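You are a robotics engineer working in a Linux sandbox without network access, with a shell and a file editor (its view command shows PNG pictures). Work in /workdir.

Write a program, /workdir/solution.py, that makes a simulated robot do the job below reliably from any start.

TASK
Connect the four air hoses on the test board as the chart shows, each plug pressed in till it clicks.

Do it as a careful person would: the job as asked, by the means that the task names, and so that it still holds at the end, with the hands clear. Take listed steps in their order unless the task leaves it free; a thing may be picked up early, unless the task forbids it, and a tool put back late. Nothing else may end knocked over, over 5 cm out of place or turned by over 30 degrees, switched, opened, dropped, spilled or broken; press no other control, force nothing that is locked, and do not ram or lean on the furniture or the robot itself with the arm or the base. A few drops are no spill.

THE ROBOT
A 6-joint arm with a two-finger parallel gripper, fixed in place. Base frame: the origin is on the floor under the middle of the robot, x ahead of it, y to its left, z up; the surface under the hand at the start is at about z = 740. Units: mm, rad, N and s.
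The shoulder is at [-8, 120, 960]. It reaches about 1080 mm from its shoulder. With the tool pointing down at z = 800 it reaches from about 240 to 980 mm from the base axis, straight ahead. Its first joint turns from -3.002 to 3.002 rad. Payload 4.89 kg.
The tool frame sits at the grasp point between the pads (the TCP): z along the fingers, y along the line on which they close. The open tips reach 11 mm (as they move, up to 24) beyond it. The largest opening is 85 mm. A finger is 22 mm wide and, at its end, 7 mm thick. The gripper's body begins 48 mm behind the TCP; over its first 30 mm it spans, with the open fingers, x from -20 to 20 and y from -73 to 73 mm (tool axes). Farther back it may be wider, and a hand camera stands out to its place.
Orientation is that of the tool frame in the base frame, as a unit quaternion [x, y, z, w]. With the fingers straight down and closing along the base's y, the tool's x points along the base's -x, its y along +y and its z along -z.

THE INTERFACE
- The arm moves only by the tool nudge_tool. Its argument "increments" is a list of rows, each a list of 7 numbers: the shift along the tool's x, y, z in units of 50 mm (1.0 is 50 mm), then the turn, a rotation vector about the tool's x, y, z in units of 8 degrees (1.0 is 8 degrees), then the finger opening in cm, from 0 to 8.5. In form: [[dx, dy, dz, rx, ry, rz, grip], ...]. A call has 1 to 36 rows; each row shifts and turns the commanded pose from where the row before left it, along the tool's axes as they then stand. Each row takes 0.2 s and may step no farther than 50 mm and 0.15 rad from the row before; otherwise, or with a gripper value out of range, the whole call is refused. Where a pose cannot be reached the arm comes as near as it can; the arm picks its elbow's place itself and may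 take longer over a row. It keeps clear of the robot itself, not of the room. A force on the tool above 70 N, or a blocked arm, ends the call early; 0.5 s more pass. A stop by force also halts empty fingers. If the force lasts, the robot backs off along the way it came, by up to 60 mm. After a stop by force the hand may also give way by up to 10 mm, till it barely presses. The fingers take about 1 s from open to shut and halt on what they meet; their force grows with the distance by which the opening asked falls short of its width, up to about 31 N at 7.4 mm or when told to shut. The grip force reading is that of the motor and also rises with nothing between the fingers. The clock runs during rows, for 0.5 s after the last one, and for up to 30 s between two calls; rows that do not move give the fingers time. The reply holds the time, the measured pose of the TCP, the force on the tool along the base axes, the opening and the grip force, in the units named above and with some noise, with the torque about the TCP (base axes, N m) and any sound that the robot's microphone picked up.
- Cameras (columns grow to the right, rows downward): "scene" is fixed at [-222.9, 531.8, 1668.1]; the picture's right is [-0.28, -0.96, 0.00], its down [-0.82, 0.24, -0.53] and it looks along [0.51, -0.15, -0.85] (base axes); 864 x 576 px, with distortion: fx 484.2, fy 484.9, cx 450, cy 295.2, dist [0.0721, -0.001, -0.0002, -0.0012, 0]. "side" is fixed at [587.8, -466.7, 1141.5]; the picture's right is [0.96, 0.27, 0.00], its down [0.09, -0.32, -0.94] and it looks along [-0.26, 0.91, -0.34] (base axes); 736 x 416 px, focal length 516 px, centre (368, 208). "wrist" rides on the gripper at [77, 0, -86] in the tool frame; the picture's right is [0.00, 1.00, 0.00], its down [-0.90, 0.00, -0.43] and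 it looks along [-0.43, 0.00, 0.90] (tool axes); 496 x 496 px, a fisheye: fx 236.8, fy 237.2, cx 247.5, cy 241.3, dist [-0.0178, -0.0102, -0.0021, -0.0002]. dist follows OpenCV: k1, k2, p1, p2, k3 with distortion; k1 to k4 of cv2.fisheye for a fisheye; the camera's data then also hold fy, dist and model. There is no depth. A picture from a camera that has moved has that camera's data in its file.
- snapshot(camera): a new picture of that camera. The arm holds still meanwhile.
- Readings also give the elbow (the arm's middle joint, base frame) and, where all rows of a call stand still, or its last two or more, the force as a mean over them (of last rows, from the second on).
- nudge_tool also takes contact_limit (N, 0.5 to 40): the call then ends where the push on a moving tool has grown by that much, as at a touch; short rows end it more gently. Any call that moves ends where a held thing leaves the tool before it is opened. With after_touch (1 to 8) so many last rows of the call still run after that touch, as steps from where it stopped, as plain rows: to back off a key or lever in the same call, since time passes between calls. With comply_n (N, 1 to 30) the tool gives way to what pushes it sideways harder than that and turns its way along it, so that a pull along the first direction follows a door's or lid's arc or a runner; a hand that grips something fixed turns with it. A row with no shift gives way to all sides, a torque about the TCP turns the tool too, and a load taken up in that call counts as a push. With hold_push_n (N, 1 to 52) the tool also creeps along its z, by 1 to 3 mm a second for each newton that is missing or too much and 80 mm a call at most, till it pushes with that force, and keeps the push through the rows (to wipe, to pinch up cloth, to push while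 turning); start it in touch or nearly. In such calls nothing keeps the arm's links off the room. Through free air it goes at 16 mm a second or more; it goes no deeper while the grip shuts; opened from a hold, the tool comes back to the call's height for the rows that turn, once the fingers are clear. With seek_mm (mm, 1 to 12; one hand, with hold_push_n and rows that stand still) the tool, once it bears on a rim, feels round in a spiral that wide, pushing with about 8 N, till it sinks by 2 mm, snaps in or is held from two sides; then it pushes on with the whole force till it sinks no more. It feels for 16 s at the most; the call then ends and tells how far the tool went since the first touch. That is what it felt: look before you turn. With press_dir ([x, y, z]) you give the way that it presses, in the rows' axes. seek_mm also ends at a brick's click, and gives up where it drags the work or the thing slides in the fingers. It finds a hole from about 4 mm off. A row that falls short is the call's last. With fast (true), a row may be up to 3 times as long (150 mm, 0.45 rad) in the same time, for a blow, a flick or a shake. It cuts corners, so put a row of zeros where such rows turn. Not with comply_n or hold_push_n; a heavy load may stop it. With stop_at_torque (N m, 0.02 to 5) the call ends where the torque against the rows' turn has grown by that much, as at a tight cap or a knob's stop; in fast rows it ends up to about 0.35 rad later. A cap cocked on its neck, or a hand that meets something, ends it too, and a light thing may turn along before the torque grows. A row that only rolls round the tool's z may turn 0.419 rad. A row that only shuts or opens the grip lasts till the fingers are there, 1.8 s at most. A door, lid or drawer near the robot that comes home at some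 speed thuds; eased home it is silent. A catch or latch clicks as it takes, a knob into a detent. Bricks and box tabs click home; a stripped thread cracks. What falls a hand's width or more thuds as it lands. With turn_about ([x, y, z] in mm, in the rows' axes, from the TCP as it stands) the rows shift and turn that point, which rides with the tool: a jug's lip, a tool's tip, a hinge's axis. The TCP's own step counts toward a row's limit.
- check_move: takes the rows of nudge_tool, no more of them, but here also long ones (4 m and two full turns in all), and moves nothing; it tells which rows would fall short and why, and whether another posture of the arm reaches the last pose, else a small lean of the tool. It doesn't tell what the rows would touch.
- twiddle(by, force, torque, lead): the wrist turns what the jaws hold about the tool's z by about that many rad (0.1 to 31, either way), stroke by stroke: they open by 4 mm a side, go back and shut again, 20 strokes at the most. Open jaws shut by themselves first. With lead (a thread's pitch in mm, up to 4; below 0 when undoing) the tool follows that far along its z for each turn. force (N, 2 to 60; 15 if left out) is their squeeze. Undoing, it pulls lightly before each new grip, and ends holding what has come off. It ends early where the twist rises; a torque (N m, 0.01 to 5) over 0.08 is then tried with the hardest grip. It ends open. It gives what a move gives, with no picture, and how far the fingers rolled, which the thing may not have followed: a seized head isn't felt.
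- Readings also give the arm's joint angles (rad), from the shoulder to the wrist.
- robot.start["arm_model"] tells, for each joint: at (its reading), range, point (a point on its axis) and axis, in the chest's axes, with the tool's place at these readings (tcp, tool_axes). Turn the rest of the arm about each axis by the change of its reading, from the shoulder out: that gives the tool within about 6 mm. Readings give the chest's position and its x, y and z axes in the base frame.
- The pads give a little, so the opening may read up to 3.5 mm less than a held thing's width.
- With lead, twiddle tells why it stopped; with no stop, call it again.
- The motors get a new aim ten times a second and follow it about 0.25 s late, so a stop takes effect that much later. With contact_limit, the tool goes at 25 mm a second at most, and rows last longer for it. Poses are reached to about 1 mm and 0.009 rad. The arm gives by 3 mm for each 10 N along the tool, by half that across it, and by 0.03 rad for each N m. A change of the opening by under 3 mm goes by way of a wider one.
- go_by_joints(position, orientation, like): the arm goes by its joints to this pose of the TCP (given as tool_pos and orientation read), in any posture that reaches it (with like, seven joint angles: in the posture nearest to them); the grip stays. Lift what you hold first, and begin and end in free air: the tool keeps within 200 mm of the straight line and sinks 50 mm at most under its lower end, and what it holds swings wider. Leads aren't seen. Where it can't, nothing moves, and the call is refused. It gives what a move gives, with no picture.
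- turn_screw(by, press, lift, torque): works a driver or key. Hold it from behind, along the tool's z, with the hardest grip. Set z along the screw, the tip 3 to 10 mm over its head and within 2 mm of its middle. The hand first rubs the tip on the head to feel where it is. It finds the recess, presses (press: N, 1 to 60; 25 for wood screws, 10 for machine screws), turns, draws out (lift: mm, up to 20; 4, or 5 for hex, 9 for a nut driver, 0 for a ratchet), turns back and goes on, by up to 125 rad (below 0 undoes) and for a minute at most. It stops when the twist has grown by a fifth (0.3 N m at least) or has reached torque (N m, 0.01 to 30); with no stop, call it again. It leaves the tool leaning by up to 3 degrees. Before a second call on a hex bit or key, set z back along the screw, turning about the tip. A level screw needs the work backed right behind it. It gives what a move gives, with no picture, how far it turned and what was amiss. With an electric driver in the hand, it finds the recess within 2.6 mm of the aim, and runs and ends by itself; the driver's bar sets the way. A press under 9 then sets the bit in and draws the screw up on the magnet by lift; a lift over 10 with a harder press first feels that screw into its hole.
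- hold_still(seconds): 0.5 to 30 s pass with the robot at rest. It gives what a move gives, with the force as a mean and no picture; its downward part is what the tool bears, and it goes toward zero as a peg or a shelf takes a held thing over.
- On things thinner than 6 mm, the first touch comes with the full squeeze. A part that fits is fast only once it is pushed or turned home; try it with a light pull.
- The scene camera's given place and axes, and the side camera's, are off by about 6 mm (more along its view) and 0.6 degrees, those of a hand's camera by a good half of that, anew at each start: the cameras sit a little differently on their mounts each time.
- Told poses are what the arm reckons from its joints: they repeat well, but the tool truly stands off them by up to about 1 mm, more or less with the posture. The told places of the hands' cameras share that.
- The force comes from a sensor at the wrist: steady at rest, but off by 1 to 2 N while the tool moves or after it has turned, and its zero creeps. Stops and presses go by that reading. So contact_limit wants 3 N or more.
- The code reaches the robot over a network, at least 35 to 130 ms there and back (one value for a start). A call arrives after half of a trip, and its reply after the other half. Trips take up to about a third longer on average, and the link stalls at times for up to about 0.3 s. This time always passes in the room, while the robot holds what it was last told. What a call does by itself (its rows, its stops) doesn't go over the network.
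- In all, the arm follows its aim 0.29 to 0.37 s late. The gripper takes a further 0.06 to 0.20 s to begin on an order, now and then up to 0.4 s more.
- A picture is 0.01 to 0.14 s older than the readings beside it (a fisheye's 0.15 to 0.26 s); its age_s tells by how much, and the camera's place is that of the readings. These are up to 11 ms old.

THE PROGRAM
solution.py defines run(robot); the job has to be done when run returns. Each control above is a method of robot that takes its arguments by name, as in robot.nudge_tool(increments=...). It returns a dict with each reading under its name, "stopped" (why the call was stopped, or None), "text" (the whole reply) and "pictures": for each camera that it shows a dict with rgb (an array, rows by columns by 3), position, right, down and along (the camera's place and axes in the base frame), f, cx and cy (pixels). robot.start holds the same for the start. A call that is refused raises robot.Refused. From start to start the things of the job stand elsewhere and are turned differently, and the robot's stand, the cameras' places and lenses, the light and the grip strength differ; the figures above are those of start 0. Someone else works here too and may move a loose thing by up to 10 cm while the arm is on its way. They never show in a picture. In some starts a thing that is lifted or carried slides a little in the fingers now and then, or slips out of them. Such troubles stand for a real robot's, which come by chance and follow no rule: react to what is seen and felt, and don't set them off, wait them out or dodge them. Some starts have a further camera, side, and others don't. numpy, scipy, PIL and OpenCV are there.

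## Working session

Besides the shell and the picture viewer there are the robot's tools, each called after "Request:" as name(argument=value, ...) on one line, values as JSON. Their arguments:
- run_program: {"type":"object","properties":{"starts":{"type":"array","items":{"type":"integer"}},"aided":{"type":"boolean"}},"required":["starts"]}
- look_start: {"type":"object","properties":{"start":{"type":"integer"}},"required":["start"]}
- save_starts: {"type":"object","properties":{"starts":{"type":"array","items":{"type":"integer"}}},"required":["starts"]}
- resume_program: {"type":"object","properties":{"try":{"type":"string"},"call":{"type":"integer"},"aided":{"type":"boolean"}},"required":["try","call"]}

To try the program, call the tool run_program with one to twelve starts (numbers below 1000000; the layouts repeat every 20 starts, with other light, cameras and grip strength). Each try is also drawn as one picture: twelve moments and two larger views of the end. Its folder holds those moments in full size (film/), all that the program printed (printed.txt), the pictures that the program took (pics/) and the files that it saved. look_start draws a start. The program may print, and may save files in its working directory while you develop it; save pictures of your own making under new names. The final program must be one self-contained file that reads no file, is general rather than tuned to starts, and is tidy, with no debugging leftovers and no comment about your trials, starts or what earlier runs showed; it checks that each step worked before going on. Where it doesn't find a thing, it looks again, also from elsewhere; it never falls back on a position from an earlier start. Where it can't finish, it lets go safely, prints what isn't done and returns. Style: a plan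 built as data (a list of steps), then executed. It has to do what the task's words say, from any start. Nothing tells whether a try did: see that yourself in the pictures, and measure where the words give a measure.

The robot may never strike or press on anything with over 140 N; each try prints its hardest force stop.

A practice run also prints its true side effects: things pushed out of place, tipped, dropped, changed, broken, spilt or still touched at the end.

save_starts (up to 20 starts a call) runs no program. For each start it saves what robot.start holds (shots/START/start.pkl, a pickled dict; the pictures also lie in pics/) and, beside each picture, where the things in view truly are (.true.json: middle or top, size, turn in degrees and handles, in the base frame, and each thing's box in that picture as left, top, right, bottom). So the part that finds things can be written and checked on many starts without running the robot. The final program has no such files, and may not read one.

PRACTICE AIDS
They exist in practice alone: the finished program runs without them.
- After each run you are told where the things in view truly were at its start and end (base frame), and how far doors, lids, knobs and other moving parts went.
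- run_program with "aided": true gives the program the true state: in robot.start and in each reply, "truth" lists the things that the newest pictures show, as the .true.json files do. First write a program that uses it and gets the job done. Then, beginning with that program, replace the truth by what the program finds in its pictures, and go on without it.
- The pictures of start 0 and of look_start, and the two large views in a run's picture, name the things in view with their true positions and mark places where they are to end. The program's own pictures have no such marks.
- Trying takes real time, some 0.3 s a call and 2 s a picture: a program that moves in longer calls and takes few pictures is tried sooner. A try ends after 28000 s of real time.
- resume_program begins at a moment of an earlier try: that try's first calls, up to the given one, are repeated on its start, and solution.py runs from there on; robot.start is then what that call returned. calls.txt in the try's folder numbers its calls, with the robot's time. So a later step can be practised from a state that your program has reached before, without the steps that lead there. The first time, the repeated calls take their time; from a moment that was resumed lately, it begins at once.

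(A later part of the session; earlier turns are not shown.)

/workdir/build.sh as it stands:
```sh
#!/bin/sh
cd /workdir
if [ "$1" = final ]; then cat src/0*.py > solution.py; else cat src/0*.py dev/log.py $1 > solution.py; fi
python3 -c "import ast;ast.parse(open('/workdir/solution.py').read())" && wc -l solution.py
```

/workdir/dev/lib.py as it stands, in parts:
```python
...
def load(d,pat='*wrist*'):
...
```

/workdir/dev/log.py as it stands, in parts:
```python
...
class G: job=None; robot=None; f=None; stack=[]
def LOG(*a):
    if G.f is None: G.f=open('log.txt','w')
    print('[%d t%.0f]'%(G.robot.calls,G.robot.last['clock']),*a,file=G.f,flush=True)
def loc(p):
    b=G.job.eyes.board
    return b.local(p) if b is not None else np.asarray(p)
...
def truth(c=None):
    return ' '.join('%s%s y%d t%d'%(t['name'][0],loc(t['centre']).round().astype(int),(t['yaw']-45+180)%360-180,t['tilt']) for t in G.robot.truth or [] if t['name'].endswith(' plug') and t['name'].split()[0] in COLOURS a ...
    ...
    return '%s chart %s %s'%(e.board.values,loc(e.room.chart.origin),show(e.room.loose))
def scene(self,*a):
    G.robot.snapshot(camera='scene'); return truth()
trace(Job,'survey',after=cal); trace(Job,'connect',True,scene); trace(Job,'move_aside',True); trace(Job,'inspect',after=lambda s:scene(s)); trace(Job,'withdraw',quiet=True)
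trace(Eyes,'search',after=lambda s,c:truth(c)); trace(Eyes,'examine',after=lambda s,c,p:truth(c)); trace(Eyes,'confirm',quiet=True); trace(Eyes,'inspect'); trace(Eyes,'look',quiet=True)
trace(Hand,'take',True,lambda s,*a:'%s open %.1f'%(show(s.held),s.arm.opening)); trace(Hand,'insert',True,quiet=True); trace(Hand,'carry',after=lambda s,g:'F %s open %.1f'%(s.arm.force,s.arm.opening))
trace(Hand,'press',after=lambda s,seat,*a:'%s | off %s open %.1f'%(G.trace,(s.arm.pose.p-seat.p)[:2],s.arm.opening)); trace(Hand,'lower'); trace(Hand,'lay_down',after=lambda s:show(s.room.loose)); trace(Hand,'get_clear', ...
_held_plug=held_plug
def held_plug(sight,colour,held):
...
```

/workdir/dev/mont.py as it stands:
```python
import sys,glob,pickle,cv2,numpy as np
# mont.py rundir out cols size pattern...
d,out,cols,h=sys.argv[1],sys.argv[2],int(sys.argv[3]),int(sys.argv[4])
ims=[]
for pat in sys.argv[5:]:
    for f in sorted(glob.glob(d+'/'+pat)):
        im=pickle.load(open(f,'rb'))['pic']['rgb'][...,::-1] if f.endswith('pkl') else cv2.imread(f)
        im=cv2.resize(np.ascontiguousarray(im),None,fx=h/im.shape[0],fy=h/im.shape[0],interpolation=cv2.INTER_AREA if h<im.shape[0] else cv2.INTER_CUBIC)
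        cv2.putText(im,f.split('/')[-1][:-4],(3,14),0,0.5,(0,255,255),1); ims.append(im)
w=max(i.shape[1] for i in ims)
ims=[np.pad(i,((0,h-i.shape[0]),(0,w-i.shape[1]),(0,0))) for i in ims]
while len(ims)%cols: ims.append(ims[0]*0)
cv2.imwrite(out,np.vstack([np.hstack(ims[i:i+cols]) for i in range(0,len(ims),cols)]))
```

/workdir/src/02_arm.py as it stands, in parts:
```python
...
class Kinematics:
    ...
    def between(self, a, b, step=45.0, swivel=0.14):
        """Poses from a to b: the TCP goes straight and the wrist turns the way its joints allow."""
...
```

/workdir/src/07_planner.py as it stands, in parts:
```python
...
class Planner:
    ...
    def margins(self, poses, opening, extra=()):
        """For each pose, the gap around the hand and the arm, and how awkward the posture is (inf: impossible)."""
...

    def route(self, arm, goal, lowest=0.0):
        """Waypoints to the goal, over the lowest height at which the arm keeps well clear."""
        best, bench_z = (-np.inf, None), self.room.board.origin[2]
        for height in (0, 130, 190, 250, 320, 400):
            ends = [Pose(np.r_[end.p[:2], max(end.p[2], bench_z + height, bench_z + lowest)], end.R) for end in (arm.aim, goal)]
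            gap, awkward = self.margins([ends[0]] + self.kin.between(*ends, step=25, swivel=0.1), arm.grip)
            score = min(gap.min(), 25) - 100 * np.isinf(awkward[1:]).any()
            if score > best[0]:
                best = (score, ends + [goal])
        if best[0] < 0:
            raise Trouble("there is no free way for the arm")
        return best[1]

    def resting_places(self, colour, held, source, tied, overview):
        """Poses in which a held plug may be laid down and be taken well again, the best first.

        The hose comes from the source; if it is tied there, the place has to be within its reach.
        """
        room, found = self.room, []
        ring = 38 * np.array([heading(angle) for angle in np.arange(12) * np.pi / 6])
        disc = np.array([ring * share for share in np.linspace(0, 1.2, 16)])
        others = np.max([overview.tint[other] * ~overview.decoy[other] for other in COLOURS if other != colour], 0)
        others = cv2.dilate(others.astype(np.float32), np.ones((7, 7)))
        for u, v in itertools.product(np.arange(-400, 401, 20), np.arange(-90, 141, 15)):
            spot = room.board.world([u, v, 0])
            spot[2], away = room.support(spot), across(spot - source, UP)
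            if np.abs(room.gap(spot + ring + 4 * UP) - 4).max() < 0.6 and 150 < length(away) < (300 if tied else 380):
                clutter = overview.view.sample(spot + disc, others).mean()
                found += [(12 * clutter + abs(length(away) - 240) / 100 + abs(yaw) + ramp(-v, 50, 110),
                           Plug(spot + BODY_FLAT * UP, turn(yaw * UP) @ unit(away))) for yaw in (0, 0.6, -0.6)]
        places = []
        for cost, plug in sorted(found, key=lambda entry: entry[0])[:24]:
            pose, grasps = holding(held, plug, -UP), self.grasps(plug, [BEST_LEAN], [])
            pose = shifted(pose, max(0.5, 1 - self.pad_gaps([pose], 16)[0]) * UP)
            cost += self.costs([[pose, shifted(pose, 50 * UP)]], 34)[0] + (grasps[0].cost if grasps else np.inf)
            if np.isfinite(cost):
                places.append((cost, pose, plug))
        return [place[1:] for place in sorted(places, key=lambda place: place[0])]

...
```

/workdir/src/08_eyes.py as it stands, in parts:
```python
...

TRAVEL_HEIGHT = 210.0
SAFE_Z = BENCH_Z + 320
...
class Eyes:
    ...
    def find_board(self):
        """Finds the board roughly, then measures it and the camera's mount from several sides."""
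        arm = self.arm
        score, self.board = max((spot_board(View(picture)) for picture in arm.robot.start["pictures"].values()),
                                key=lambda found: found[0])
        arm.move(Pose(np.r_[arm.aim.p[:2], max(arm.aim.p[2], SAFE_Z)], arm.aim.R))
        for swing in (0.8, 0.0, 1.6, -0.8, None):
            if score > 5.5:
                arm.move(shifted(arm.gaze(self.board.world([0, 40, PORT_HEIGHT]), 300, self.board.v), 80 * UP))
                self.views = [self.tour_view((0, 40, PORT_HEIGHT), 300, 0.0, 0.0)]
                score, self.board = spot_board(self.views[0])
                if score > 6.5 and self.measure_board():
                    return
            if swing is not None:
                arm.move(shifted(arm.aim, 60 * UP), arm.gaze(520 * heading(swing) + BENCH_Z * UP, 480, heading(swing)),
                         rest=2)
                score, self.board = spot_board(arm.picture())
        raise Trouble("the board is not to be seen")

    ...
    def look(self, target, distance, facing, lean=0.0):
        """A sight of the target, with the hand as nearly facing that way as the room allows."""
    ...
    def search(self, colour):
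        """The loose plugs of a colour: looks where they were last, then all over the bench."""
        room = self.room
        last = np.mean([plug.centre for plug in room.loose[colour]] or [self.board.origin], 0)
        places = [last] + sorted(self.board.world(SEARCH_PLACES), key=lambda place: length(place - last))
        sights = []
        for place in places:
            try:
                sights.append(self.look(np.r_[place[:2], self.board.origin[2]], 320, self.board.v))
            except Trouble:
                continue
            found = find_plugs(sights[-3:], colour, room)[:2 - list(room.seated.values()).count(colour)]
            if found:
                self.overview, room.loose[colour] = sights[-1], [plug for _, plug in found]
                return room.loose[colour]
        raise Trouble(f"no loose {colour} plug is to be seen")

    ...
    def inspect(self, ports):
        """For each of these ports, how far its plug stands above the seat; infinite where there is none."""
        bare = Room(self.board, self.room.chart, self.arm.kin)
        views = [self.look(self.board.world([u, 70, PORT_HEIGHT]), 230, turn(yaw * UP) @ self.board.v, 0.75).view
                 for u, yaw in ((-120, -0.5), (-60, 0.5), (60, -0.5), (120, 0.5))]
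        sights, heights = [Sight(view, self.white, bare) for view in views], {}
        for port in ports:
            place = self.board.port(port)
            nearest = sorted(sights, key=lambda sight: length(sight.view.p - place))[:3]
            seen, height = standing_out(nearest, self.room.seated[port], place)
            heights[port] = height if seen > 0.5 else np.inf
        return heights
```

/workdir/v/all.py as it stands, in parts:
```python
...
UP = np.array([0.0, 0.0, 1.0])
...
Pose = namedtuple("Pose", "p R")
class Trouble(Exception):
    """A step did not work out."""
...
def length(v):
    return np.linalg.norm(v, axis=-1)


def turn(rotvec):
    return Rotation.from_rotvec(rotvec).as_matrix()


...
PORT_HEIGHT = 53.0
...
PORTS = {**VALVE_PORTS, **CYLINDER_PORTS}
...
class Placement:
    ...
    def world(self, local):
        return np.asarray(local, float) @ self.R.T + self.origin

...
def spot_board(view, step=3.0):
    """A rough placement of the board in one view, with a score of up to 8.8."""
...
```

```bash
cd /workdir && head -12 runs/011_start0/log.txt | cut -c1-200; ls runs/011_start0 | head -20 | tr '\n' ' '; cat > dev/t2.py <<'EOF'
exec(open('dev/lib.py').read())
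for d in sorted(glob.glob('runs/011_*')+glob.glob('runs/007*')):
    b,vs=load(d); s,bb=spot_board(vs[0]); print(d,round(s,1),bb.values)
EOF
python3 dev/t2.py; cat runs/011_start12/log.txt | cut -c1-230
```

```text
[21 t38]  survey TROUBLE the board is not to be seen b[571 129   7] y-94 t90 b[610  83   7] y-94 t90 y[ 22 494   7] y-76 t90 y[ 73 463   7] y-76 t90 r[-59 585   7] y-61 t90 r[ -1 569   7] y-61 t90 g[4
[23 t38]    truth b[571 129   7] y-94 t90 b[610  83   7] y-94 t90 y[ 22 494   7] y-76 t90 y[ 73 463   7] y-76 t90 r[-59 585   7] y-61 t90 r[ -1 569   7] y-61 t90 g[422 104   7] y-90 t90 g[464  62   7]
[44 t83]  survey TROUBLE the board is not to be seen b[571 129   7] y-94 t90 b[610  83   7] y-94 t90 y[ 22 494   7] y-76 t90 y[ 73 463   7] y-76 t90 r[-59 585   7] y-61 t90 r[ -1 569   7] y-61 t90 g[4
[46 t83]    truth b[571 129   7] y-94 t90 b[610  83   7] y-94 t90 y[ 22 494   7] y-76 t90 y[ 73 463   7] y-76 t90 r[-59 585   7] y-61 t90 r[ -1 569   7] y-61 t90 g[422 104   7] y-90 t90 g[464  62   7]
[67 t127]  survey TROUBLE the board is not to be seen b[571 129   7] y-94 t90 b[610  83   7] y-94 t90 y[ 22 494   7] y-76 t90 y[ 73 463   7] y-76 t90 r[-59 585   7] y-61 t90 r[ -1 569   7] y-61 t90 g[
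[69 t127]    truth b[571 129   7] y-94 t90 b[610  83   7] y-94 t90 y[ 22 494   7] y-76 t90 y[ 73 463   7] y-76 t90 r[-59 585   7] y-61 t90 r[ -1 569   7] y-61 t90 g[422 104   7] y-90 t90 g[464  62   7
[90 t166]  survey TROUBLE the board is not to be seen b[571 129   7] y-94 t90 b[610  83   7] y-94 t90 y[ 22 494   7] y-76 t90 y[ 73 463   7] y-76 t90 r[-59 585   7] y-61 t90 r[ -1 569   7] y-61 t90 g[
[92 t166]    truth b[571 129   7] y-94 t90 b[610  83   7] y-94 t90 y[ 22 494   7] y-76 t90 y[ 73 463   7] y-76 t90 r[-59 585   7] y-61 t90 r[ -1 569   7] y-61 t90 g[422 104   7] y-90 t90 g[464  62   7
[113 t209]  survey TROUBLE the board is not to be seen b[571 129   7] y-94 t90 b[610  83   7] y-94 t90 y[ 22 494   7] y-76 t90 y[ 73 463   7] y-76 t90 r[-59 585   7] y-61 t90 r[ -1 569   7] y-61 t90 g
[115 t209]    truth b[571 129   7] y-94 t90 b[610  83   7] y-94 t90 y[ 22 494   7] y-76 t90 y[ 73 463   7] y-76 t90 r[-59 585   7] y-61 t90 r[ -1 569   7] y-61 t90 g[422 104   7] y-90 t90 g[464  62   
[136 t253]  survey TROUBLE the board is not to be seen b[571 129   7] y-94 t90 b[610  83   7] y-94 t90 y[ 22 494   7] y-76 t90 y[ 73 463   7] y-76 t90 r[-59 585   7] y-61 t90 r[ -1 569   7] y-61 t90 g
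[138 t253]    truth b[571 129   7] y-94 t90 b[610  83   7] y-94 t90 y[ 22 494   7] y-76 t90 y[ 73 463   7] y-76 t90 r[-59 585   7] y-61 t90 r[ -1 569   7] y-61 t90 g[422 104   7] y-90 t90 g[464  62   
calls.txt film film.png log.txt pics printed.txt s0004_wrist_survey.pkl s0006_wrist_survey.pkl s0009_wrist_survey.pkl s0011_wrist_survey.pkl s0014_wrist_survey.pkl s0016_wrist_survey.pkl s0019_wrist_survey.pkl s0021_wrist_survey.pkl s0022_wrist_trouble.pkl s0023_scene_trouble.pkl s0027_wrist_survey.pkl s0029_wrist_survey.pkl s0032_wrist_survey.pkl s0034_wrist_survey.pkl runs/007_start1 7.2 [323.   281.   740.    -0.77]
runs/007_start12 6.9 [401.  356.  740.   -0.8]
runs/007_start14 6.7 [365.  320.  740.   -0.8]
runs/007_start16 7.0 [254.   353.   740.    -0.73]
runs/007_start19 5.9 [431.   389.   740.    -0.73]
runs/007_start3 6.9 [401.  356.  740.   -0.8]
runs/007_start5 6.8 [401.  284.  740.   -0.8]
runs/007_start6 6.4 [470.  356.  740.   -0.8]
runs/007_start8 7.1 [470.  356.  740.   -0.8]
runs/007_start9 6.9 [329.  425.  740.   -0.8]
runs/011_start0 6.0 [326.   353.   740.    -0.77]
runs/011_start1 7.1 [323.   281.   740.    -0.77]
runs/011_start12 7.0 [401.  356.  740.   -0.8]
runs/011_start5 6.8 [401.  284.  740.   -0.8]
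[18 t31]  survey -> None [396.8 353.9 739.6  -0.8] chart [-108.  310.    0.] {red:[Plug([-358.8 -105.7    5.3] -81° p-0.6), Plug([-418.4 -113.7    5.1] -84° p-7.4)], green:[Plug([175.7 -97.1   5.5] -80° p-2.1), Plug([234.8 -86.4  
[18 t31]  connect green CLAMP OPEN
[20 t39]   search -> [Plug([176.  -97.2   7.8] -80° p-0.7), Plug([234.8 -86.5   6.7] -80° p-1.2)] g[ 175 -100    7] y-80 t90 g[234 -90   7] y-80 t90
[24 t53]   examine -> [Plug([234.9 -86.4   7. ] -79° p0.0), [Plug([175.7 -97.1   7.2] -80° p0.1), Plug([327.1  23.    8.8] -80° p-0.2)]] g[ 175 -100    7] y-80 t90 g[234 -90   7] y-80 t90
[25 t53]   take green Plug([234.9 -86.4   7. ] -79° p0.0) Grasp(lean 50 open 34 cost 0.0 head -79)
[32 t68]    lower -> 0.7 
[34 t71]   take -> None Held([-2.7  0.  23.7] lean 50.0 skew 0.0) open 16.0
[34 t71]   insert CLAMP OPEN -34°
[35 t79]    carry -> None F [ 0.6  3.1 -1.4] open 16.0
[36 t79]     held: axial -0.4 side 0.3 skew -0.1 expect [ 74.3 141.6  98.2] g[150 -79   8] y60 t89 g[ 74 141  97] y145 t1
[51 t101]    press -> 6.0  16.3:0/1 14.3:-0/0 13.2:-0/1 12.2:0/1 11.0:1/1 9.8:4/3 9.0:5/2 7.8:4/1 6.7:5/1 6.0:7/1 | off [-0.1 -0.1] open 16.0
[56 t109]     ! press  snap [ 60.3 151.5  82.6] [0.0, 3.3, 9.4] 16.0
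[56 t109]    press -> 0.6  5.8:8/1 4.8:10/1 4.4:12/2 2.0:10/1 0.6:10/1 | off [-0.4  0.1] open 16.0
[60 t114]  connect -> None b[327  19   7] y-81 t90 b[387  29   7] y-81 t90 y[-348   -4    7] y-93 t90 y[-288   -8    7] y-93 t90 r[-418 -118    7] y-82 t90 r[-358 -110    7] y-82 t90 g[150 -79   8] y60 t89 g[ 74 141  63] y144 t0
[60 t114]  connect green D
[62 t121]   search -> [Plug([152.2 -75.5   7.1] -121° p-1.2)] g[150 -79   8] y60 t89 g[ 74 141  63] y144 t0
[66 t133]   examine -> [Plug([151.8 -75.7   8.5] -121° p-2.8), []] g[150 -79   8] y60 t89 g[ 74 141  63] y144 t0
[67 t133]   take green Plug([151.8 -75.7   8.5] -121° p-2.8) Grasp(lean 50 open 34 cost 0.2 head -122)
[74 t148]    lower -> 0.6 
[76 t151]   take -> None Held([-3.1  0.  23.9] lean 50.0 skew 0.0) open 14.0
[76 t151]   insert D 125°
[77 t158]    carry -> None F [ 2.3 -1.3 -1.1] open 14.0
[78 t158]     held: axial 0.2 side 0.3 skew 0.0 expect [90.3 -0.4 97.2] g[90  0 96] y155 t3 g[ 74 141  63] y144 t0
[94 t182]    press -> 5.4  16.1:-0/0 14.2:-1/0 13.1:-0/0 11.4:0/1 11.0:2/2 9.8:3/1 9.3:4/1 7.1:2/1 6.6:4/2 6.2:6/2 5.4:9/2 | off [-0.3  0.2] open 14.0
[98 t188]     ! press  snap [100.1 -14.5  83. ] [1.1, -0.1, 10.0] 14.0
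[98 t188]    press -> 0.5  5.2:9/1 4.7:12/2 1.9:10/1 0.5:10/1 | off [-0.4  0.1] open 14.0
[102 t194]  connect -> None b[327  19   7] y-81 t90 b[387  29   7] y-81 t90 y[-348   -4    7] y-93 t90 y[-288   -8    7] y-93 t90 r[-418 -118    7] y-82 t90 r[-358 -110    7] y-82 t90 g[90  0 63] y155 t2 g[ 74 141  63] y144 t0
[102 t194]  connect yellow PUSH OUT
[104 t198]   search -> [Plug([-287.6   -5.    10.4] -91° p-20.7), Plug([-346.9   -1.9    9.9] -92° p4.5)] y[-348   -4    7] y-93 t90 y[-288   -8    7] y-93 t90
[108 t212]   examine -> [Plug([-287.5   -4.5    7. ] -93° p0.0), [Plug([-358.6 -106.3    6.8] -81° p-3.1), Plug([-434.1 -122.9   -2.4] -65° p9.0), Plug([-347.7   -1.6    8.1] -93° p0.8)]] y[-348   -4    7] y-93 t90 y[-288   -8    
[109 t212]   take yellow Plug([-287.5   -4.5    7. ] -93° p0.0) Grasp(lean 50 open 34 cost 0.0 head -93)
[113 t224]    lower -> 0.8 
[115 t227]   take -> None Held([-3.   0.  24.6] lean 50.0 skew 0.0) open 16.0
[115 t227]   insert PUSH OUT -164°
[116 t235]    carry -> None F [ 1.3 -0.9 -1.6] open 16.0
[117 t235]     held: axial 0.2 side 0.5 skew 0.5 expect [-170.6  142.8   95.8] y[-361   -6    7] y-106 t90 y[-170  142   96] y14 t1
[133 t259]    press -> 5.3  15.8:-0/1 13.8:-0/0 12.7:0/0 11.3:-0/0 10.8:1/3 9.4:3/2 8.9:4/2 8.2:5/2 6.4:3/2 5.6:5/1 5.3:7/2 | off [-0.3 -0.5] open 16.0
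[137 t265]     ! press  snap [-152.6  146.2   83.9] [2.1, 0.8, 9.4] 16.0
[137 t265]    press -> 0.7  4.8:9/1 4.1:11/2 3.5:13/0 0.7:11/1 | off [-0.6 -0.8] open 16.0
[141 t271]  connect -> None b[327  19   7] y-81 t90 b[387  29   7] y-81 t90 y[-361   -6    7] y-106 t90 y[-170  141   64] y15 t1 r[-418 -118    7] y-82 t90 r[-358 -110    7] y-82 t90 g[90  0 63] y155 t2 g[ 74 141  63] y144 t0
[141 t271]  connect yellow B
[143 t276]   search -> [Plug([-359.2   -2.7    9.6] -106° p9.7)] y[-361   -6    7] y-106 t90 y[-170  141   64] y15 t1
[147 t290]   examine -> [Plug([-359.1   -2.7    7. ] -106° p0.0), [Plug([-358.7 -106.6    7.1] -81° p-0.5), Plug([-418.  -115.3    6.7] -81° p-2.3)]] y[-361   -6    7] y-106 t90 y[-170  141   64] y15 t1
[148 t290]   take yellow Plug([-359.1   -2.7    7. ] -106° p0.0) Grasp(lean 50 open 34 cost 0.0 head -106)
[155 t305]    lower -> 1.4 
[157 t308]   take -> None Held([-4.5  0.  24.4] lean 50.0 skew 0.0) open 16.0
[157 t308]   insert B 145°
[158 t315]    carry -> None F [ 2.4 -1.6 -1. ] open 16.0
[159 t315]     held: axial -1.0 side 0.4 skew 0.6 expect [-30.7  -1.7  98.3] y[-30  -2  97] y-97 t1 y[-170  141   64] y15 t1
[173 t336]    press -> 6.5  16.0:0/0 13.9:1/0 12.4:2/2 11.7:3/4 10.6:3/3 9.6:5/4 8.5:4/2 7.2:5/1 6.5:8/2 | off [-0.9 -0.4] open 16.0
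[177 t342]     ! press  snap [-14.5 -11.5  83.2] [1.8, -0.7, 8.9] 16.0
[177 t342]    press -> 2.4  6.2:9/3 5.4:11/1 5.0:14/1 2.4:11/1 | off [-1.  -0.4] open 16.0
[181 t348]  connect -> None b[327  19   7] y-81 t90 b[387  29   7] y-81 t90 y[-30  -1  64] y-95 t1 y[-170  141   64] y15 t1 r[-418 -118    7] y-82 t90 r[-364 -114    7] y-85 t90 g[90  0 63] y155 t2 g[ 74 141  63] y144 t0
[181 t348]  connect red C
[183 t353]   search -> [Plug([-416.6 -114.2    7.6] -81° p1.2), Plug([-363.2 -109.7    7.8] -85° p2.5)] r[-418 -118    7] y-82 t90 r[-364 -114    7] y-85 t90
[187 t367]   examine -> [Plug([-364.4 -110.4    7. ] -85° p0.0), [Plug([-418.3 -114.9    7.3] -81° p-0.2)]] r[-418 -118    7] y-82 t90 r[-364 -114    7] y-85 t90
[188 t367]   take red Plug([-364.4 -110.4    7. ] -85° p0.0) Grasp(lean 60 open 34 cost 0.0 head -85)
[192 t380]    lower -> 0.3 
[194 t383]   take -> None Held([-4.8  0.  22.5] lean 60.0 skew 0.0) open 16.0
[194 t383]   insert C 175°
[195 t390]    carry -> None F [ 1.8 -0.2 -1.2] open 16.0
[196 t390]     held: axial -0.7 side 0.4 skew 0.4 expect [30.1 -1.  98.7] r[-262  -69    9] y-155 t80 r[30 -2 98] y-6 t1
[211 t413]    press -> 6.3  16.2:0/0 14.2:0/0 13.1:1/0 11.5:1/2 11.1:2/1 10.1:4/1 9.1:5/1 7.2:4/1 6.8:5/1 6.3:7/1 | off [-0.9 -0.3] open 16.0
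[215 t419]     ! press  snap [45.  -1.6 84.3] [1.9, -0.7, 9.8] 16.0
[215 t419]    press -> 1.9  5.5:10/3 5.2:11/0 4.5:14/2 1.9:11/0 | off [-0.8 -0.3] open 16.0
[219 t425]  connect -> None b[327  19   7] y-81 t90 b[387  29   7] y-81 t90 y[-30  -1  64] y-95 t1 y[-170  141   64] y15 t1 r[-261  -68    8] y-155 t84 r[30 -1 64] y-5 t0 g[90  0 63] y155 t1 g[ 74 141  63] y144 t0
[219 t425]  connect red CLAMP SHUT
[221 t430]   search -> [Plug([-258.7  -67.3    8.4] -153° p-1.7)] r[-261  -68    8] y-155 t84 r[30 -1 64] y-5 t0
[225 t440]   examine -> [Plug([-259.1  -66.9    8.6] -154° p-6.2), []] r[-261  -68    8] y-155 t84 r[30 -1 64] y-5 t0
[226 t440]   take red Plug([-259.1  -66.9    8.6] -154° p-6.2) Grasp(lean 55 open 34 cost 0.0 head -155)
[231 t452]    lower -> 0.4 
[233 t455]   take -> None Held([-4.3  0.  23.7] lean 55.0 skew 0.0) open 16.0
[233 t455]   insert CLAMP SHUT -84°
[233 t455]    carry TROUBLE a pose is out of reach b[327  19   7] y-81 t90 b[387  29   7] y-81 t90 y[-30  -1  64] y-95 t1 y[-170  141   64] y15 t1 r[-261  -68    8] y-155 t84 r[30 -1 64] y-5 t0 g[90  0 63] y155 t1 g[ 74 141  63] y
[235 t455]    truth b[327  19   7] y-81 t90 b[387  29   7] y-81 t90 y[-30  -1  64] y-95 t1 y[-170  141   64] y15 t1 r[-262  -68   68] y-154 t84 r[30 -1 64] y-5 t0 g[90  0 63] y155 t1 g[ 74 141  63] y144 t0
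[235 t455]   insert TROUBLE a pose is out of reach b[327  19   7] y-81 t90 b[387  29   7] y-81 t90 y[-30  -1  64] y-95 t1 y[-170  141   64] y15 t1 r[-262  -68   68] y-154 t84 r[30 -1 64] y-5 t0 g[90  0 63] y155 t1 g[ 74 141  63] y
[235 t455]  connect TROUBLE a pose is out of reach b[327  19   7] y-81 t90 b[387  29   7] y-81 t90 y[-30  -1  64] y-95 t1 y[-170  141   64] y15 t1 r[-262  -68   68] y-154 t84 r[30 -1 64] y-5 t0 g[90  0 63] y155 t1 g[ 74 141  63] y
[239 t467]    lower -> 0.1 
[241 t471]   lay_down -> None {red:[Plug([260. -45.   7.] -45° p0.0)], green:[], blue:[Plug([327.9  23.1   7. ] -81° p1.6), Plug([387.1  32.9   7.1] -81° p1.9)], yellow:[]}
[241 t471]  connect red CLAMP SHUT
[243 t475]   search -> [Plug([213.8 -25.8   7. ] -49° p-15.6)] r[216 -29   9] y131 t75 r[30 -1 64] y-5 t0
[247 t486]   examine -> [Plug([214.6 -26.3  10.3] -48° p-15.4), [Plug([327.   22.6   8.5] -81° p-0.1)]] r[216 -29   9] y131 t75 r[30 -1 64] y-5 t0
[247 t486]   move_aside red Plug([214.6 -26.3  10.3] -48° p-15.4) [Plug([327.   22.6   8.5] -81° p-0.1)]
[248 t486]    take red Plug([214.6 -26.3  10.3] -48° p-15.4) Grasp(lean -30 open 34 cost 1.0 head -39)
[253 t497]     lower -> 0.4 
[255 t500]    take -> None Held([-0.2  0.  24. ] lean -30.0 skew 0.0) open 16.4
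[258 t508]     lower -> 0.6 
[260 t512]    lay_down -> None {red:[Plug([280. -15.   7.] -3° p0.0)], green:[], blue:[Plug([327.9  23.1   7. ] -81° p1.6), Plug([387.1  32.9   7.1] -81° p1.9)], yellow:[]}
[260 t512]   move_aside -> None 
[262 t516]   search -> [Plug([275.6  -9.9   7.4] -29° p-7.3)] r[277 -12   9] y151 t78 r[30 -1 64] y-5 t0
[266 t528]   examine -> [Plug([275.2  -9.9  10.1] -28° p-12.1), [Plug([327.8  23.1   7.5] -80° p-2.2), Plug([387.2  32.6   7.6] -78° p-2.4)]] r[277 -12   9] y151 t78 r[30 -1 64] y-5 t0
[267 t528]   take red Plug([275.2  -9.9  10.1] -28° p-12.1) Grasp(lean 50 open 34 cost 0.0 head -27)
[275 t547]    lower -> 0.5 
[277 t550]   take -> None Held([-2.8  0.  24.5] lean 50.0 skew 0.0) open 16.0
[277 t550]   insert CLAMP SHUT -164°
[278 t556]    carry -> None F [ 0.8  1.1 -0.6] open 16.0
[279 t556]     held: axial -1.1 side 0.4 skew 0.4 expect [170.8 141.9  98. ] r[170 142  97] y-166 t1 r[30 -1 64] y-5 t0
[292 t576]    press -> 6.1  15.9:0/0 14.0:0/1 13.1:0/0 11.6:1/1 10.9:2/1 9.8:4/3 9.2:5/2 7.3:4/1 6.8:6/2 6.1:8/2 | off [-0.1 -1. ] open 16.0
[296 t583]     ! press  snap [187.5 146.1  83.6] [-0.1, 0.8, 9.4] 16.0
[296 t583]    press -> 1.7  5.4:10/2 5.2:11/0 4.3:14/1 1.7:10/1 | off [-0.4 -0.9] open 16.0
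[300 t588]  connect -> None b[327  19   7] y-81 t90 b[387  29   7] y-81 t90 y[-30  -1  64] y-95 t1 y[-170  141   64] y15 t1 r[170 142  64] y-165 t0 r[30 -1 64] y-5 t0 g[90  0 63] y155 t1 g[ 74 141  63] y144 t0
[300 t588]  connect blue A
[304 t597]   search -> [Plug([327.7  23.    8.3] -81° p-2.7), Plug([386.7  33.1   7.7] -80° p-8.7)] b[327  19   7] y-81 t90 b[387  29   7] y-81 t90
[308 t612]   examine -> [Plug([327.6  23.1   7. ] -80° p0.0), [Plug([386.9  32.6   7.8] -80° p-0.2)]] b[327  19   7] y-81 t90 b[387  29   7] y-81 t90
[309 t612]   take blue Plug([327.6  23.1   7. ] -80° p0.0) Grasp(lean 50 open 34 cost 0.0 head -80)
[316 t627]    lower -> 0.5 
[318 t630]   take -> None Held([-3.   0.  23.8] lean 50.0 skew 0.0) open 16.0
[318 t630]   insert A 25°
[319 t637]    carry -> None F [ 1.2  2.1 -1.3] open 16.0
[320 t637]     held: axial -0.3 side 0.3 skew 1.2 expect [-90.4  -0.1  97.3] b[-90  -1  97] y-155 t1 b[223  44   8] y21 t81
[336 t660]    press -> 6.1  16.7:0/1 14.7:1/0 13.8:1/0 12.2:1/0 11.4:1/1 10.5:3/3 9.6:4/2 8.0:4/1 7.2:4/1 6.4:6/1 6.1:7/1 | off [-0.2  0.5] open 16.0
[340 t667]     ! press  snap [-106.3   -7.5   82.9] [0.6, 1.0, 9.1] 16.0
[340 t667]    press -> 1.0  5.3:10/1 4.6:12/2 2.3:11/2 1.0:10/1 | off [-0.1  0.6] open 16.0
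[344 t673]  connect -> None b[-90  -1  63] y-154 t1 b[225  36   8] y5 t82 y[-30  -1  64] y-95 t1 y[-170  141   64] y15 t1 r[170 142  64] y-165 t0 r[30 -1 64] y-5 t0 g[90  0 63] y155 t1 g[ 74 141  63] y144 t0
[344 t673]  connect blue PUSH IN
[348 t681]   search -> [Plug([222.9  35.5   8.8] 3° p-7.5)] b[-90  -1  63] y-154 t1 b[225  36   8] y5 t82
[352 t694]   examine -> [Plug([222.5  35.9   9.9] 4° p-8.5), []] b[-90  -1  63] y-154 t1 b[225  36   8] y5 t82
[353 t694]   take blue Plug([222.5  35.9   9.9] 4° p-8.5) Grasp(lean 50 open 34 cost 0.5 head -1)
[359 t710]    lower -> 1.1 
[361 t714]   take -> None Held([-3.   0.  23.6] lean 50.0 skew 0.0) open 16.4
[361 t714]   insert PUSH IN -144°
[362 t720]    carry -> None F [ 0.3  1.8 -1.1] open 16.4
[363 t720]     held: axial 0.2 side 0.2 skew -1.2 expect [-74.6 141.3  97.8] b[-90  -1  63] y-154 t1 b[-76 141  97] y32 t2
[378 t742]    press -> 6.2  16.7:-0/0 14.9:0/0 13.1:1/0 11.6:2/2 11.1:2/1 10.3:4/3 9.5:4/2 7.2:4/1 6.7:6/1 6.2:8/2 | off [ 0.2 -0.4] open 16.0
[382 t749]     ! press  snap [-60.3 152.1  84.2] [0.6, 2.9, 9.4] 16.0
[382 t749]    press -> 1.9  5.6:10/2 5.3:11/2 4.4:13/2 1.9:10/1 | off [ 0.4 -0.3] open 16.0
[386 t754]  connect -> None b[-90  -1  63] y-154 t1 b[-76 141  64] y30 t1 y[-30  -1  64] y-95 t1 y[-170  141   64] y15 t1 r[170 142  64] y-165 t0 r[30 -1 64] y-5 t0 g[90  0 63] y155 t0 g[ 74 141  63] y144 t0
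[394 t775]   inspect -> {CLAMP OPEN:1.5, D:0.0, PUSH OUT:inf, B:-0.2, C:1.2, CLAMP SHUT:1.7, A:0.2, PUSH IN:inf} 
[395 t775]  inspect -> None b[-90  -1  63] y-154 t1 b[-76 141  64] y30 t1 y[-30  -1  64] y-95 t1 y[-170  141   64] y15 t1 r[170 142  64] y-165 t0 r[30 -1 64] y-5 t0 g[90  0 63] y155 t0 g[ 74 141  63] y144 t0
```

```bash
cd /workdir && python3 dev/mont.py runs/011_start12 v/m.png 4 440 's*wrist_inspect*.pkl' && python3 dev/mont.py runs/011_start1 v/m2.png 4 440 's*wrist_inspect*.pkl' && python3 - <<'EOF'
import cv2,numpy as np
cv2.imwrite('/workdir/v/m.png',np.vstack([cv2.imread('/workdir/v/m.png'),cv2.imread('/workdir/v/m2.png')]))
EOF
cat > dev/sum.py <<'EOF'
import sys,glob,re
for d in sum((sorted(glob.glob(f'/workdir/runs/{a}*'),key=lambda s:int(s.split('start')[1])) for a in sys.argv[1:]),[]):
    try: L=open(d+'/log.txt').read().split('\n')
    except Exception: continue
    out=[]; cur=''; pokes=0; lasttr=None
    for l in L:
        m=re.match(r'\[(\d+) t(\d+)\] +(.*)',l)
        if not m: continue
        n,t,s=m.groups()
        if s.startswith('connect ') and '->' not in s and 'TROUBLE' not in s: out.append('| '+s.split()[1][0]+':'+s.split()[-1])
        elif s.startswith('take ->'): o=float(s.split()[-1]); out.append('' if 15.5<o<16.5 else 'o%.1f'%o)
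        elif s.startswith('held:'):
            a=float(s.split()[2]); out.append('' if abs(a)<2 else 'ax%.1f'%a)
        elif s.startswith('press ->') and float(s.split()[2])>8.7: out.append('rim%s'%s.split()[2])
        elif s.startswith('carry ->'):
            F=[float(x) for x in re.search(r'\[(.*?)\]',s).group(1).split()]
            if max(map(abs,F))>4.5: out.append('F%s'%F)
        elif s.startswith('move_aside ') and '->' not in s and 'TROUBLE' not in s: out.append('ASIDE@'+n)
        elif 'TROUBLE' in s:
            w=re.split(r' [rgby]\[',s.split('TROUBLE')[1])[0].strip()
            if w!=lasttr or int(n)>lastn+3: out.append('<%s@%s %s>'%(s.split()[0],n,w))
            lasttr=w; lastn=int(n)
        elif s.startswith('!') and 'snap' not in s and 'changed by as much' not in s: out.append('{%s@%s}'%(s[2:90],n))
        elif s.startswith('inspect -> {'): out.append('| '+' '.join(x.split(':')[0][-4:].strip()+':'+x.split(':')[1] for x in s[12:-2].split(', ') if not abs(float(x.split(':')[1].strip('} ')))<1.5))
    print(d.split('/')[-1],'t'+t,' '.join(x for x in out if x))
EOF
python3 dev/sum.py 011_start1 011_start5
```

```text
011_start1 t719 | g:OPEN | g:D | y:OUT | y:B | r:C | r:SHUT | b:A | b:IN o13.9 | SHUT:2.2
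011_start12 t775 | g:OPEN | g:D o14.0 | y:OUT | y:B | r:C | r:SHUT <carry@233 a pose is out of reach> | r:SHUT ASIDE@247 | b:A | b:IN | OPEN:1.5 OUT:inf SHUT:1.7 H IN:inf
011_start5 t645 | y:OUT | y:B | g:OPEN | g:D | r:C | r:SHUT | b:A | b:IN o14.1 | OUT:1.8 OPEN:1.8 SHUT:3.2
```

View /workdir/v/m.png

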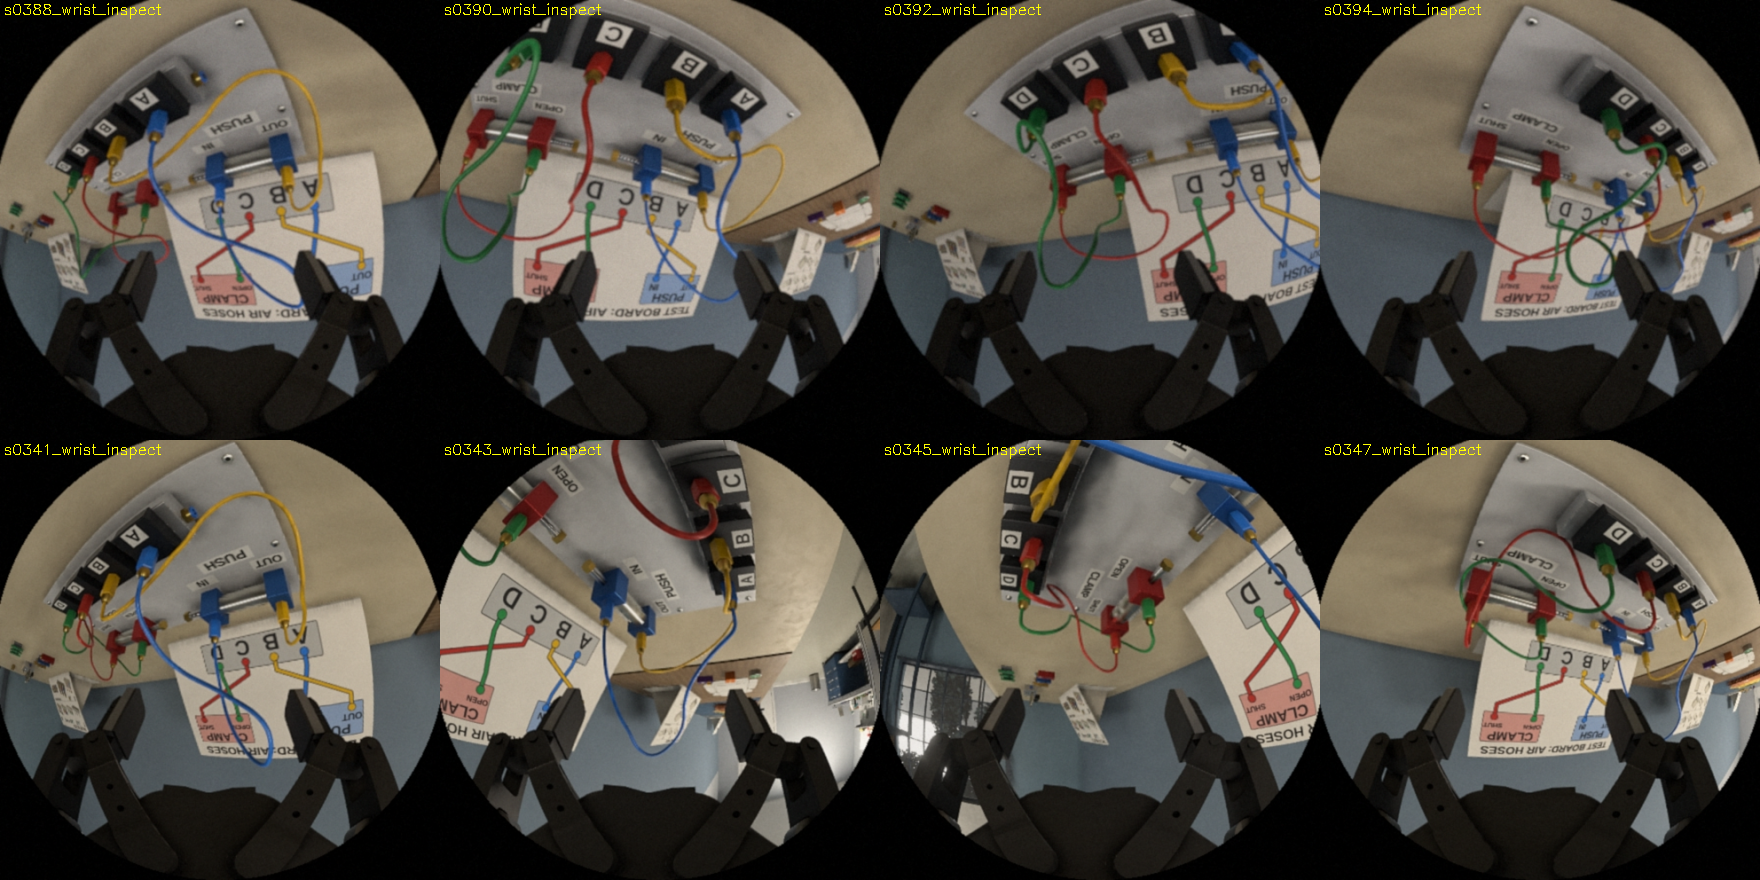

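```bash
cd /workdir && python3 - <<'EOF'
p='src/07_planner.py'; s=open(p).read()
old=s[s.index('    def route'):s.index('    def resting_places')]
s=s.replace(old,'''    def route(self, arm, goal, lowest):
        """Waypoints to the goal, over the lowest height at which the arm keeps well clear."""
        best, bench_z = (-np.inf, None), self.room.board.origin[2]
        for height in lowest + np.array([0, 50, 100, 160, 220, -50, -100]):
            ends = [Pose(np.r_[end.p[:2], max(end.p[2], bench_z + height)], end.R) for end in (arm.aim, goal)]
            try:
                gap, awkward = self.margins([ends[0]] + self.kin.between(*ends, step=25, swivel=0.1), arm.grip)
            except Trouble:
                continue
            score = min(gap.min(), 25) - 100 * np.isinf(awkward[1:]).any()
            if score > best[0]:
                best = (score, ends + [goal])
        if best[0] < 0:
            raise Trouble("there is no free way for the arm")
        return best[1]

''')
open(p,'w').write(s)
p='src/08_eyes.py'; s=open(p).read()
s=s.replace('if score > 5.5:','if score > 5:').replace('if score > 6.5 and','if score > 4.5 and')
s=s.replace('TRAVEL_HEIGHT = 210.0','TRAVEL_HEIGHT = 270.0')
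s=s.replace('''self.look(self.board.world([u, 70, PORT_HEIGHT]), 230, turn(yaw * UP) @ self.board.v, 0.75).view
                 for u, yaw in ((-120, -0.5), (-60, 0.5), (60, -0.5), (120, 0.5))]''','''self.look(self.board.world([u, 70, PORT_HEIGHT]), 370, turn(yaw * UP) @ self.board.v, lean).view
                 for u, yaw, lean in ((-110, -1.2, 0.6), (-60, 0, 0.55), (60, 0, 0.55), (110, 1.2, 0.6))]''')
s=s.replace('self.board.origin[2]], 320, self.board.v)','self.board.origin[2]], 345, self.board.v)')
open(p,'w').write(s)
p='dev/log.py'; s=open(p).read()
s=s.replace('''def scene(self,*a):
    G.robot.snapshot(camera='scene'); return truth()''','''def scene(self,*a):
    G.robot.snapshot(camera='scene'); T=[t for t in G.robot.truth or [] if t['name'].endswith(' plug')]
    for port,c in G.job.room.seated.items():
        z=[loc(t['centre'])[2] for t in T if t['name'].startswith(c) and length(loc(t['centre'])[:2]-PORTS[port])<6]
        if T and (not z or z[0]>65.3): LOG('    ! SEAT',port,z)
    return truth(a[0]) if a else ''
''')
open(p,'w').write(s)
EOF
./build.sh
```

```text
1424 solution.py
```

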